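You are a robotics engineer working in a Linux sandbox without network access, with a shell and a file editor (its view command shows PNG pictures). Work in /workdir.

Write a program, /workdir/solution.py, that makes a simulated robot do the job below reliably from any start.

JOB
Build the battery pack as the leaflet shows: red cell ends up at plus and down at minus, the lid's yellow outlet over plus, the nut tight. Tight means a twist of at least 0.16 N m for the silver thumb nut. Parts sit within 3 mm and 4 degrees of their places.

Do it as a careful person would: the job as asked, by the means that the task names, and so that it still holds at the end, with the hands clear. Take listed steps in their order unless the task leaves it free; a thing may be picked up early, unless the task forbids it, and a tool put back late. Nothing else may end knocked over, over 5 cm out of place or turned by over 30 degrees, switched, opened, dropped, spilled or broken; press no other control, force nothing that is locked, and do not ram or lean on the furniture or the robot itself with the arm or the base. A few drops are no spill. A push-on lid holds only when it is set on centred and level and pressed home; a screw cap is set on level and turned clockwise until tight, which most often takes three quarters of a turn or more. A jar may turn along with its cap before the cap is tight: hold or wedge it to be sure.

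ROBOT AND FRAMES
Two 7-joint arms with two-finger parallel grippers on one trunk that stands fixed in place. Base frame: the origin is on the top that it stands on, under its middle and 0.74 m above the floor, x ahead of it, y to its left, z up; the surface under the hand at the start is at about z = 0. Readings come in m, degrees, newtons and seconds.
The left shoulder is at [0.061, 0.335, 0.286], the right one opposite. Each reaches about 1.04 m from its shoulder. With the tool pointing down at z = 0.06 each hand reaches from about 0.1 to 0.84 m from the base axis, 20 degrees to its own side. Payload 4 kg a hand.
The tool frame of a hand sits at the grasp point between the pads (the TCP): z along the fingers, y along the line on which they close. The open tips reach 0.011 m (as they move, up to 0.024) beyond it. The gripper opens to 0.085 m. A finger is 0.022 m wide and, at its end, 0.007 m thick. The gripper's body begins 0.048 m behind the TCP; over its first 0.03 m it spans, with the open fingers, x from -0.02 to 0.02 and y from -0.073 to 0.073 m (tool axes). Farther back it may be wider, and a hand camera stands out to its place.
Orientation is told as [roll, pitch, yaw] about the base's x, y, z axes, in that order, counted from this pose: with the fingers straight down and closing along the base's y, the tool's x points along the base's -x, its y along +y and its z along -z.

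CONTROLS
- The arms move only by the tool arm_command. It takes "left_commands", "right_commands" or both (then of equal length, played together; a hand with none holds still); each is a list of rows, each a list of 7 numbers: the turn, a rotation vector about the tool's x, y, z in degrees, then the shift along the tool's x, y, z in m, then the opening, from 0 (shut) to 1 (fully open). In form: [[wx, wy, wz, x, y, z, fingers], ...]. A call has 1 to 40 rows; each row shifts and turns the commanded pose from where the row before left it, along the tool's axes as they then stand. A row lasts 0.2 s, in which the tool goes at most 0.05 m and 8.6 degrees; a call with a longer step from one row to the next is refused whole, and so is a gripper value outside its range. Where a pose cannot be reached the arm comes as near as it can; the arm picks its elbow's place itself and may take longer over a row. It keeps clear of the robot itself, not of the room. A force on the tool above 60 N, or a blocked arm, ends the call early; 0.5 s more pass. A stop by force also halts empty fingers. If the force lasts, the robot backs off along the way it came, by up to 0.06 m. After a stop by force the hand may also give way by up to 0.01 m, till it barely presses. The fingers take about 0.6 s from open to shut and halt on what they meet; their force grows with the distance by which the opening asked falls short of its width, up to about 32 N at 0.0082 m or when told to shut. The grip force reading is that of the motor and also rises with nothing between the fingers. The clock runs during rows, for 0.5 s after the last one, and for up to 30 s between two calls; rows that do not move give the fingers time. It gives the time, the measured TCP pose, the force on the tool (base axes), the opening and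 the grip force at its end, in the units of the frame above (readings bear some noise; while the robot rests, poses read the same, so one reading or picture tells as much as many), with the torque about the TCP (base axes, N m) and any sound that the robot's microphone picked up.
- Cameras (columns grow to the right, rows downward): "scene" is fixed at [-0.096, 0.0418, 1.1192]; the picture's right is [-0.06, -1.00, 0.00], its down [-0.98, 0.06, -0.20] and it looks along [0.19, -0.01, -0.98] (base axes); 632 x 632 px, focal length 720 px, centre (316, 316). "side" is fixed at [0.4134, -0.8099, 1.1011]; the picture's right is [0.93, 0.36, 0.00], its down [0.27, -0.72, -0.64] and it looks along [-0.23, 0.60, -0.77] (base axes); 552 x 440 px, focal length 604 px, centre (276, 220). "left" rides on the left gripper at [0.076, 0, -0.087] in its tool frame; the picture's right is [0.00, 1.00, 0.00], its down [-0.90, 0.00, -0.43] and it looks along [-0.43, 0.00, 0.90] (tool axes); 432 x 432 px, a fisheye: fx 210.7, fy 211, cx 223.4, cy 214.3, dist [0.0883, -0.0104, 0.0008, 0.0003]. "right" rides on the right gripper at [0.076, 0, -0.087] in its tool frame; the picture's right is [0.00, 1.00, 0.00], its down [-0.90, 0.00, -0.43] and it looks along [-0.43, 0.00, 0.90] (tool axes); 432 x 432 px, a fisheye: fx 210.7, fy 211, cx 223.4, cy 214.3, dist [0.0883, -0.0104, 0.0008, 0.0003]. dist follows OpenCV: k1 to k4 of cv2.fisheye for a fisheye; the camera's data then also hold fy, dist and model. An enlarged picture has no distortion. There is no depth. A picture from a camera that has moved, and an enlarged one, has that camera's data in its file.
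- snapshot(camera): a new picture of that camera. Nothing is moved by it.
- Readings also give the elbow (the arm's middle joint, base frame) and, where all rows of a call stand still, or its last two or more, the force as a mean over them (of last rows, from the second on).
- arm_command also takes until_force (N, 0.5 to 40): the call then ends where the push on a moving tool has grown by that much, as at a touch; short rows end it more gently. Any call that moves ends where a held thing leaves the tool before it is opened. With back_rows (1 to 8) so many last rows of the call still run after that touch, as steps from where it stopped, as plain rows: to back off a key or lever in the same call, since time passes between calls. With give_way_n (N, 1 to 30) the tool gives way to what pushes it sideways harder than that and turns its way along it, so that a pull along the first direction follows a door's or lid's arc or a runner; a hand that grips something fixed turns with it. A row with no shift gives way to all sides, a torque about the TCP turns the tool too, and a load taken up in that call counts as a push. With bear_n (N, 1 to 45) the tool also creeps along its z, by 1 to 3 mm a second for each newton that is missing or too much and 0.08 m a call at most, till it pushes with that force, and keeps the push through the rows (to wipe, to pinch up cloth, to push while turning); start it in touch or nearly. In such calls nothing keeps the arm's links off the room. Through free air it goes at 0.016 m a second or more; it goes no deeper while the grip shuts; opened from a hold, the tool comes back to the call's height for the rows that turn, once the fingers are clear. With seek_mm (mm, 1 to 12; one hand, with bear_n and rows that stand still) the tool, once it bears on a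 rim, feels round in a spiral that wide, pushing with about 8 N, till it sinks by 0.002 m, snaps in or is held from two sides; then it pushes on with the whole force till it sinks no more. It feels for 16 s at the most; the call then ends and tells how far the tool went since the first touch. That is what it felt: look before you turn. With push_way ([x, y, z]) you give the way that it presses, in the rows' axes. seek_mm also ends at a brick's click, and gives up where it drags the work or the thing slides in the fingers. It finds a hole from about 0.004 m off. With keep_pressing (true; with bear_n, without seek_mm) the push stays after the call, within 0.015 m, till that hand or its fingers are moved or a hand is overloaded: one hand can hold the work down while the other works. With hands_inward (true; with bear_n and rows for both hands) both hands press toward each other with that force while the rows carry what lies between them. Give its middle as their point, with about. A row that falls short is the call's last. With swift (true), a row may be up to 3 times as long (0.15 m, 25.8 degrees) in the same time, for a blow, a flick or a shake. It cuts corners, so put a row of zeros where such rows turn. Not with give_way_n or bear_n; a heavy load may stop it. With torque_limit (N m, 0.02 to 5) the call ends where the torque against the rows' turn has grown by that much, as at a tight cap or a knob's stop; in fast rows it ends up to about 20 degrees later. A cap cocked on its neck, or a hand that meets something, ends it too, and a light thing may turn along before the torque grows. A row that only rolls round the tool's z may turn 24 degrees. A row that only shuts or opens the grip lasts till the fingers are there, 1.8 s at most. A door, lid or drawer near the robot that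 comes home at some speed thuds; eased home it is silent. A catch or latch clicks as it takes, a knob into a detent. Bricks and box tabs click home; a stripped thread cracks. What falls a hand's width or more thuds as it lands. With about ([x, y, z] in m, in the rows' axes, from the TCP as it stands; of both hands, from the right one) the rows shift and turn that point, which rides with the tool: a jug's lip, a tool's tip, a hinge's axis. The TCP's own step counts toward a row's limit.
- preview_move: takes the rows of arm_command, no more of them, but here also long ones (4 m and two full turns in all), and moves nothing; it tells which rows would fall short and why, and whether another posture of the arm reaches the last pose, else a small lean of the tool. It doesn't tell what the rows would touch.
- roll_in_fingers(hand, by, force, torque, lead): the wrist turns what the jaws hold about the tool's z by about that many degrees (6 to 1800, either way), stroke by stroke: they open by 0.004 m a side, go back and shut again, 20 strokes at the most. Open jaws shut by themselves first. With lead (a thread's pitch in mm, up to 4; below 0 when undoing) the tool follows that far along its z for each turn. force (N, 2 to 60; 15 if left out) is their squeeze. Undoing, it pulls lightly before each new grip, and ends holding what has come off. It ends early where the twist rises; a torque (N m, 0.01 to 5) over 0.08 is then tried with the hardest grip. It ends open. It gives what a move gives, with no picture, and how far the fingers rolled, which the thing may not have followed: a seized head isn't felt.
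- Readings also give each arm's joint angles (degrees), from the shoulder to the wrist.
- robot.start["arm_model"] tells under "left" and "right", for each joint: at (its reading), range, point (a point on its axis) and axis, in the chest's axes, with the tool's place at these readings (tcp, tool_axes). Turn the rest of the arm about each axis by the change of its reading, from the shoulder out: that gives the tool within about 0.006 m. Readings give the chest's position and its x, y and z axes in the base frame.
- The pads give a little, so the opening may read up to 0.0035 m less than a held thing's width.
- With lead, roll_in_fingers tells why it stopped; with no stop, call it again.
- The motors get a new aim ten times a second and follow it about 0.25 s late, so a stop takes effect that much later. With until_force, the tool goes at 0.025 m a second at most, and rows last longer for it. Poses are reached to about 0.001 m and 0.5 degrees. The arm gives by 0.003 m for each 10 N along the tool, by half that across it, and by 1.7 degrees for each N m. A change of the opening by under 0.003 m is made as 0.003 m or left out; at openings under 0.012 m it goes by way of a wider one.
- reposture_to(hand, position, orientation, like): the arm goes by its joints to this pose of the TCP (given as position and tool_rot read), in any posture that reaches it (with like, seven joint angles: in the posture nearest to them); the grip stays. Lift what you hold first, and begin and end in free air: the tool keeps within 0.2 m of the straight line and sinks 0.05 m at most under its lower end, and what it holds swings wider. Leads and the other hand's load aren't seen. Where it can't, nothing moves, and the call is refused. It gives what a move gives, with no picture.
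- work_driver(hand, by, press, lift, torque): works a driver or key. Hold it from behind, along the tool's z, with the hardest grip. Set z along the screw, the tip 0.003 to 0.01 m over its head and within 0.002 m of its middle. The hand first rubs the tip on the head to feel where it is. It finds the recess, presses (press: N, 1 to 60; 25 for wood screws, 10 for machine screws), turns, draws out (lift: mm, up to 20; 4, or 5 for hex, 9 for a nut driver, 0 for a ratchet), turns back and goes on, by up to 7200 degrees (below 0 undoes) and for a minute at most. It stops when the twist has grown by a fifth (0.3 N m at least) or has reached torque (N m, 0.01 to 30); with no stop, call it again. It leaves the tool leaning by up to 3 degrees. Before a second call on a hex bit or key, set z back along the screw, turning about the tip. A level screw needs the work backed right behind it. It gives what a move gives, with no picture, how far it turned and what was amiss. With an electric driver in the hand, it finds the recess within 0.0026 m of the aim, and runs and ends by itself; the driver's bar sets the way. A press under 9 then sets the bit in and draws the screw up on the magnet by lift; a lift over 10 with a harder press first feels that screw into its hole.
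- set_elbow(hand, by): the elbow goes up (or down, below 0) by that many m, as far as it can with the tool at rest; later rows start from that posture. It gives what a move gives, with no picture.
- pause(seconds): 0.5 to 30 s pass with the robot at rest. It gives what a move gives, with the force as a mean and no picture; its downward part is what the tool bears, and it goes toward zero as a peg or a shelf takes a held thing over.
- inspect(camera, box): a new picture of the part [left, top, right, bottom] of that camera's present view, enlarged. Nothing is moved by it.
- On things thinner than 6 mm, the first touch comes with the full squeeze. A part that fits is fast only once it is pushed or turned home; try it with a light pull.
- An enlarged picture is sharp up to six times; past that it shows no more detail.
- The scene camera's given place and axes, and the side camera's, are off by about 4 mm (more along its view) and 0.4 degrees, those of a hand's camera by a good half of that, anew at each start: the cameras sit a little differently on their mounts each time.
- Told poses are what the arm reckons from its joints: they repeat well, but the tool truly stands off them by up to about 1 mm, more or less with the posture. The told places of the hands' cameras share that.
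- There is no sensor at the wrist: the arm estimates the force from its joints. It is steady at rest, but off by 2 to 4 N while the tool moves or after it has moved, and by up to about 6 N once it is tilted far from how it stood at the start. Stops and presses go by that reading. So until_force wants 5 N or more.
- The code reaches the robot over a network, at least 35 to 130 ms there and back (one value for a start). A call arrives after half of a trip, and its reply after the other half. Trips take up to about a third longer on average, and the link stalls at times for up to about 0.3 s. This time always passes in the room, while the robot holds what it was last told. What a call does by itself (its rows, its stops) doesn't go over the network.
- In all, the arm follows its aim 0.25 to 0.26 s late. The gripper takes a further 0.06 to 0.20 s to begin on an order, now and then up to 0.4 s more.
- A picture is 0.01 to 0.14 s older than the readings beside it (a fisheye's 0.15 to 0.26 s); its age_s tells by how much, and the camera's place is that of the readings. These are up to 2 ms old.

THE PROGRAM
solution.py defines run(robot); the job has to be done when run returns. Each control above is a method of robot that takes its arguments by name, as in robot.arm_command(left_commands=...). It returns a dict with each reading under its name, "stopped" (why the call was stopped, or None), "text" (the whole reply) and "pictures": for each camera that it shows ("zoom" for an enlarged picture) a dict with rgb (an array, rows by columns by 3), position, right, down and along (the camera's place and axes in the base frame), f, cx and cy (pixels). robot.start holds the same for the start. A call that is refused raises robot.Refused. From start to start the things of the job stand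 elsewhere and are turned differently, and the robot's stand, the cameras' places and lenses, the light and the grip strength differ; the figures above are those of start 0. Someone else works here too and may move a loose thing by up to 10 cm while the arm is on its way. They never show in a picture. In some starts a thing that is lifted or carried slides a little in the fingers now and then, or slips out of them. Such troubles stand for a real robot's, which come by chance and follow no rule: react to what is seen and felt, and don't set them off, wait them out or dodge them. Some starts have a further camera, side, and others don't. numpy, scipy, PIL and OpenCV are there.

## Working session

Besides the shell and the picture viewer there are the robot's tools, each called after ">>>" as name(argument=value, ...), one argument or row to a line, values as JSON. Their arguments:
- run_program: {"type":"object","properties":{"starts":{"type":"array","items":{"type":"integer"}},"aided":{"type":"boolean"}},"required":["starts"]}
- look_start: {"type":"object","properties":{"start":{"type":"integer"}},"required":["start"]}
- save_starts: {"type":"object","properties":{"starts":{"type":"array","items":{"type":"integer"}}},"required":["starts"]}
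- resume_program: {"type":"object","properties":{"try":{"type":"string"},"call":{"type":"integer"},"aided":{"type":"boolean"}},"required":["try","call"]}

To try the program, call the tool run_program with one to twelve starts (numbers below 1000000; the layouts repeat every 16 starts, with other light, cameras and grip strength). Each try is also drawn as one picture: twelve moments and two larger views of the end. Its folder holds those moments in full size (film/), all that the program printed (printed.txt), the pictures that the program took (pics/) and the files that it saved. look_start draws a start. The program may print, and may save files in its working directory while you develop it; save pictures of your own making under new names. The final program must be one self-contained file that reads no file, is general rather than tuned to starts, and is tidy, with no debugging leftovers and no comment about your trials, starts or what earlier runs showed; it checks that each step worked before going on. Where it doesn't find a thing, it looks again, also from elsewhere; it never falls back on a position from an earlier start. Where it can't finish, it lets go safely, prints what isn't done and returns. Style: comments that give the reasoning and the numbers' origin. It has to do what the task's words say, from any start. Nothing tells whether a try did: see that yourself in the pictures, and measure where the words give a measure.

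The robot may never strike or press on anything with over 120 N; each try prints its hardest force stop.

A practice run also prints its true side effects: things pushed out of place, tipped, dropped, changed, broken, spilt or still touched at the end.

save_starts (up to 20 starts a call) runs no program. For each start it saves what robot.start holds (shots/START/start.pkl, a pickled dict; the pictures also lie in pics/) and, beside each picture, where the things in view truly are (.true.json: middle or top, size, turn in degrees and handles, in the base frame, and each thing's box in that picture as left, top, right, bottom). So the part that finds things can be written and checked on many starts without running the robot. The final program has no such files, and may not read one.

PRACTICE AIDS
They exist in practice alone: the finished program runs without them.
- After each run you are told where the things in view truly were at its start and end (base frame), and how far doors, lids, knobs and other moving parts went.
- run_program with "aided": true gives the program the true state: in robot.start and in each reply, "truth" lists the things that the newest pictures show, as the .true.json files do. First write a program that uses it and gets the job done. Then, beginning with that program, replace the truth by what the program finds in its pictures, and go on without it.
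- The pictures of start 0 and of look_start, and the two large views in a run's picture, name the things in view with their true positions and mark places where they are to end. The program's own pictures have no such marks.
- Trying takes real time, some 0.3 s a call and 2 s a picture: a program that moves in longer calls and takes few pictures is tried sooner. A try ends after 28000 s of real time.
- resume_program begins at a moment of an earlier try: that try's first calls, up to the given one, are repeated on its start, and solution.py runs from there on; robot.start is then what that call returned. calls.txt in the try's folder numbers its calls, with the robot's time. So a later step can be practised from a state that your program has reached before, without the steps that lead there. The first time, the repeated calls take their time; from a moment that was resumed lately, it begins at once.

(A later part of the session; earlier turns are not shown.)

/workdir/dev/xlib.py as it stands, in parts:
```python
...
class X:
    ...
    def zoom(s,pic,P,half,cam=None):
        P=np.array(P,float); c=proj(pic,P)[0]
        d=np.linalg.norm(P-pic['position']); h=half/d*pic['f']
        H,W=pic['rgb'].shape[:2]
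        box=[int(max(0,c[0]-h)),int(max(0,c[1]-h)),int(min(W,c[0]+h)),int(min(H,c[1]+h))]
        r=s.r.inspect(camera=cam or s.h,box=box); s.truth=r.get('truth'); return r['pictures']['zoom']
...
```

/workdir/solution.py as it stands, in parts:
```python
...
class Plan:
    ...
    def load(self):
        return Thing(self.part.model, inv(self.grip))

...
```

View /workdir/view/b.png

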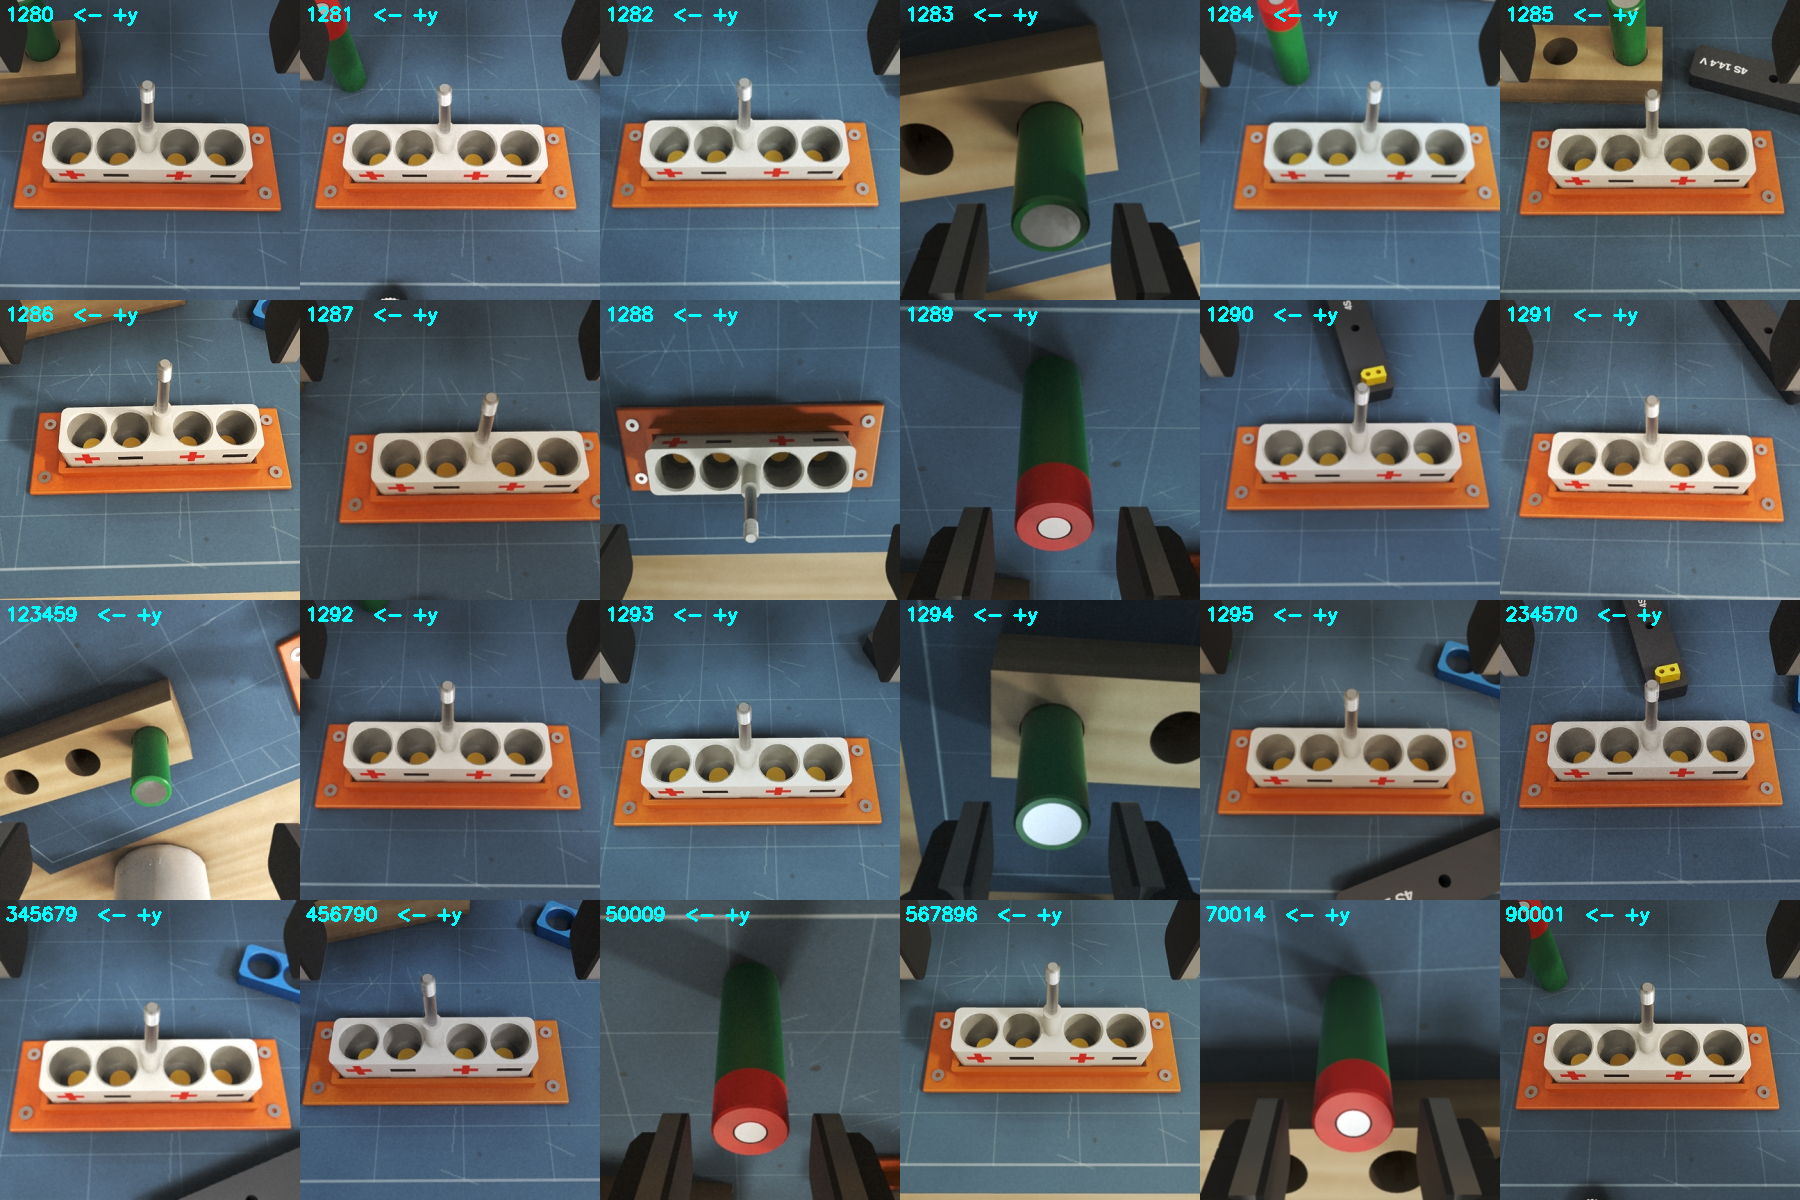

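```bash
cd /workdir && python3 - <<'EOF'
import glob,json,cv2,numpy as np
out=[]
for s in '1283 1289 123459 1294 50009 70014'.split():
    d=glob.glob('/workdir/runs/05[23]_start%s'%s)[0]
    c=[]
    for f in sorted(glob.glob(d+'/pics/*zoom.png')):
        j=json.load(open(f[:-3]+'json'))
        if j['position'][2]<.3: c.append((f,j))
    c=sorted(c[:4],key=lambda t:-abs(t[1]['along'][0]))[:2]
    col=[]
    for f,j in c:
        im=cv2.imread(f)
        if j['right'][1]>0: im=im[::-1,::-1]
        im=cv2.resize(im,(300,300),interpolation=cv2.INTER_AREA)
        cv2.putText(im,s+'  <- +y',(5,20),0,.6,(255,255,0),2); col.append(im)
    out.append(np.vstack(col))
cv2.imwrite('/workdir/view/c.png',np.hstack(out))
EOF
md5sum solution.py; cmp solution.py runs/053_start90001/solution.py && cmp solution.py runs/052_start1280/solution.py && echo same; grep -c "slipped" runs/05[23]_*/printed.txt | grep -v ':0'
```

```text
70f50f5794e2b81e9e4646fb5b8169f0  solution.py
same
runs/052_start1281/printed.txt:7
runs/052_start1282/printed.txt:1
runs/052_start1287/printed.txt:4
runs/053_start1295/printed.txt:1
runs/053_start234570/printed.txt:2
runs/053_start345679/printed.txt:1
runs/053_start90001/printed.txt:6
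```

View /workdir/view/c.png

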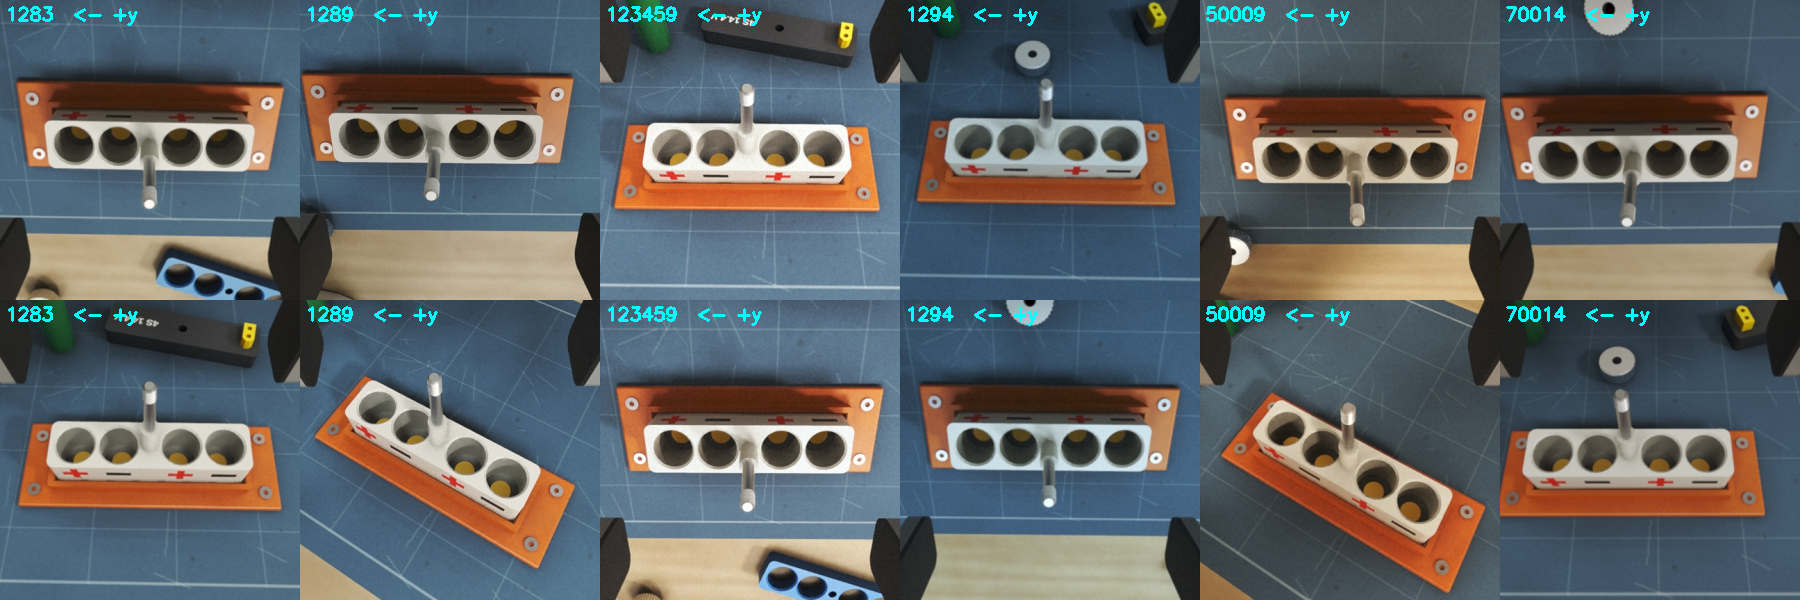

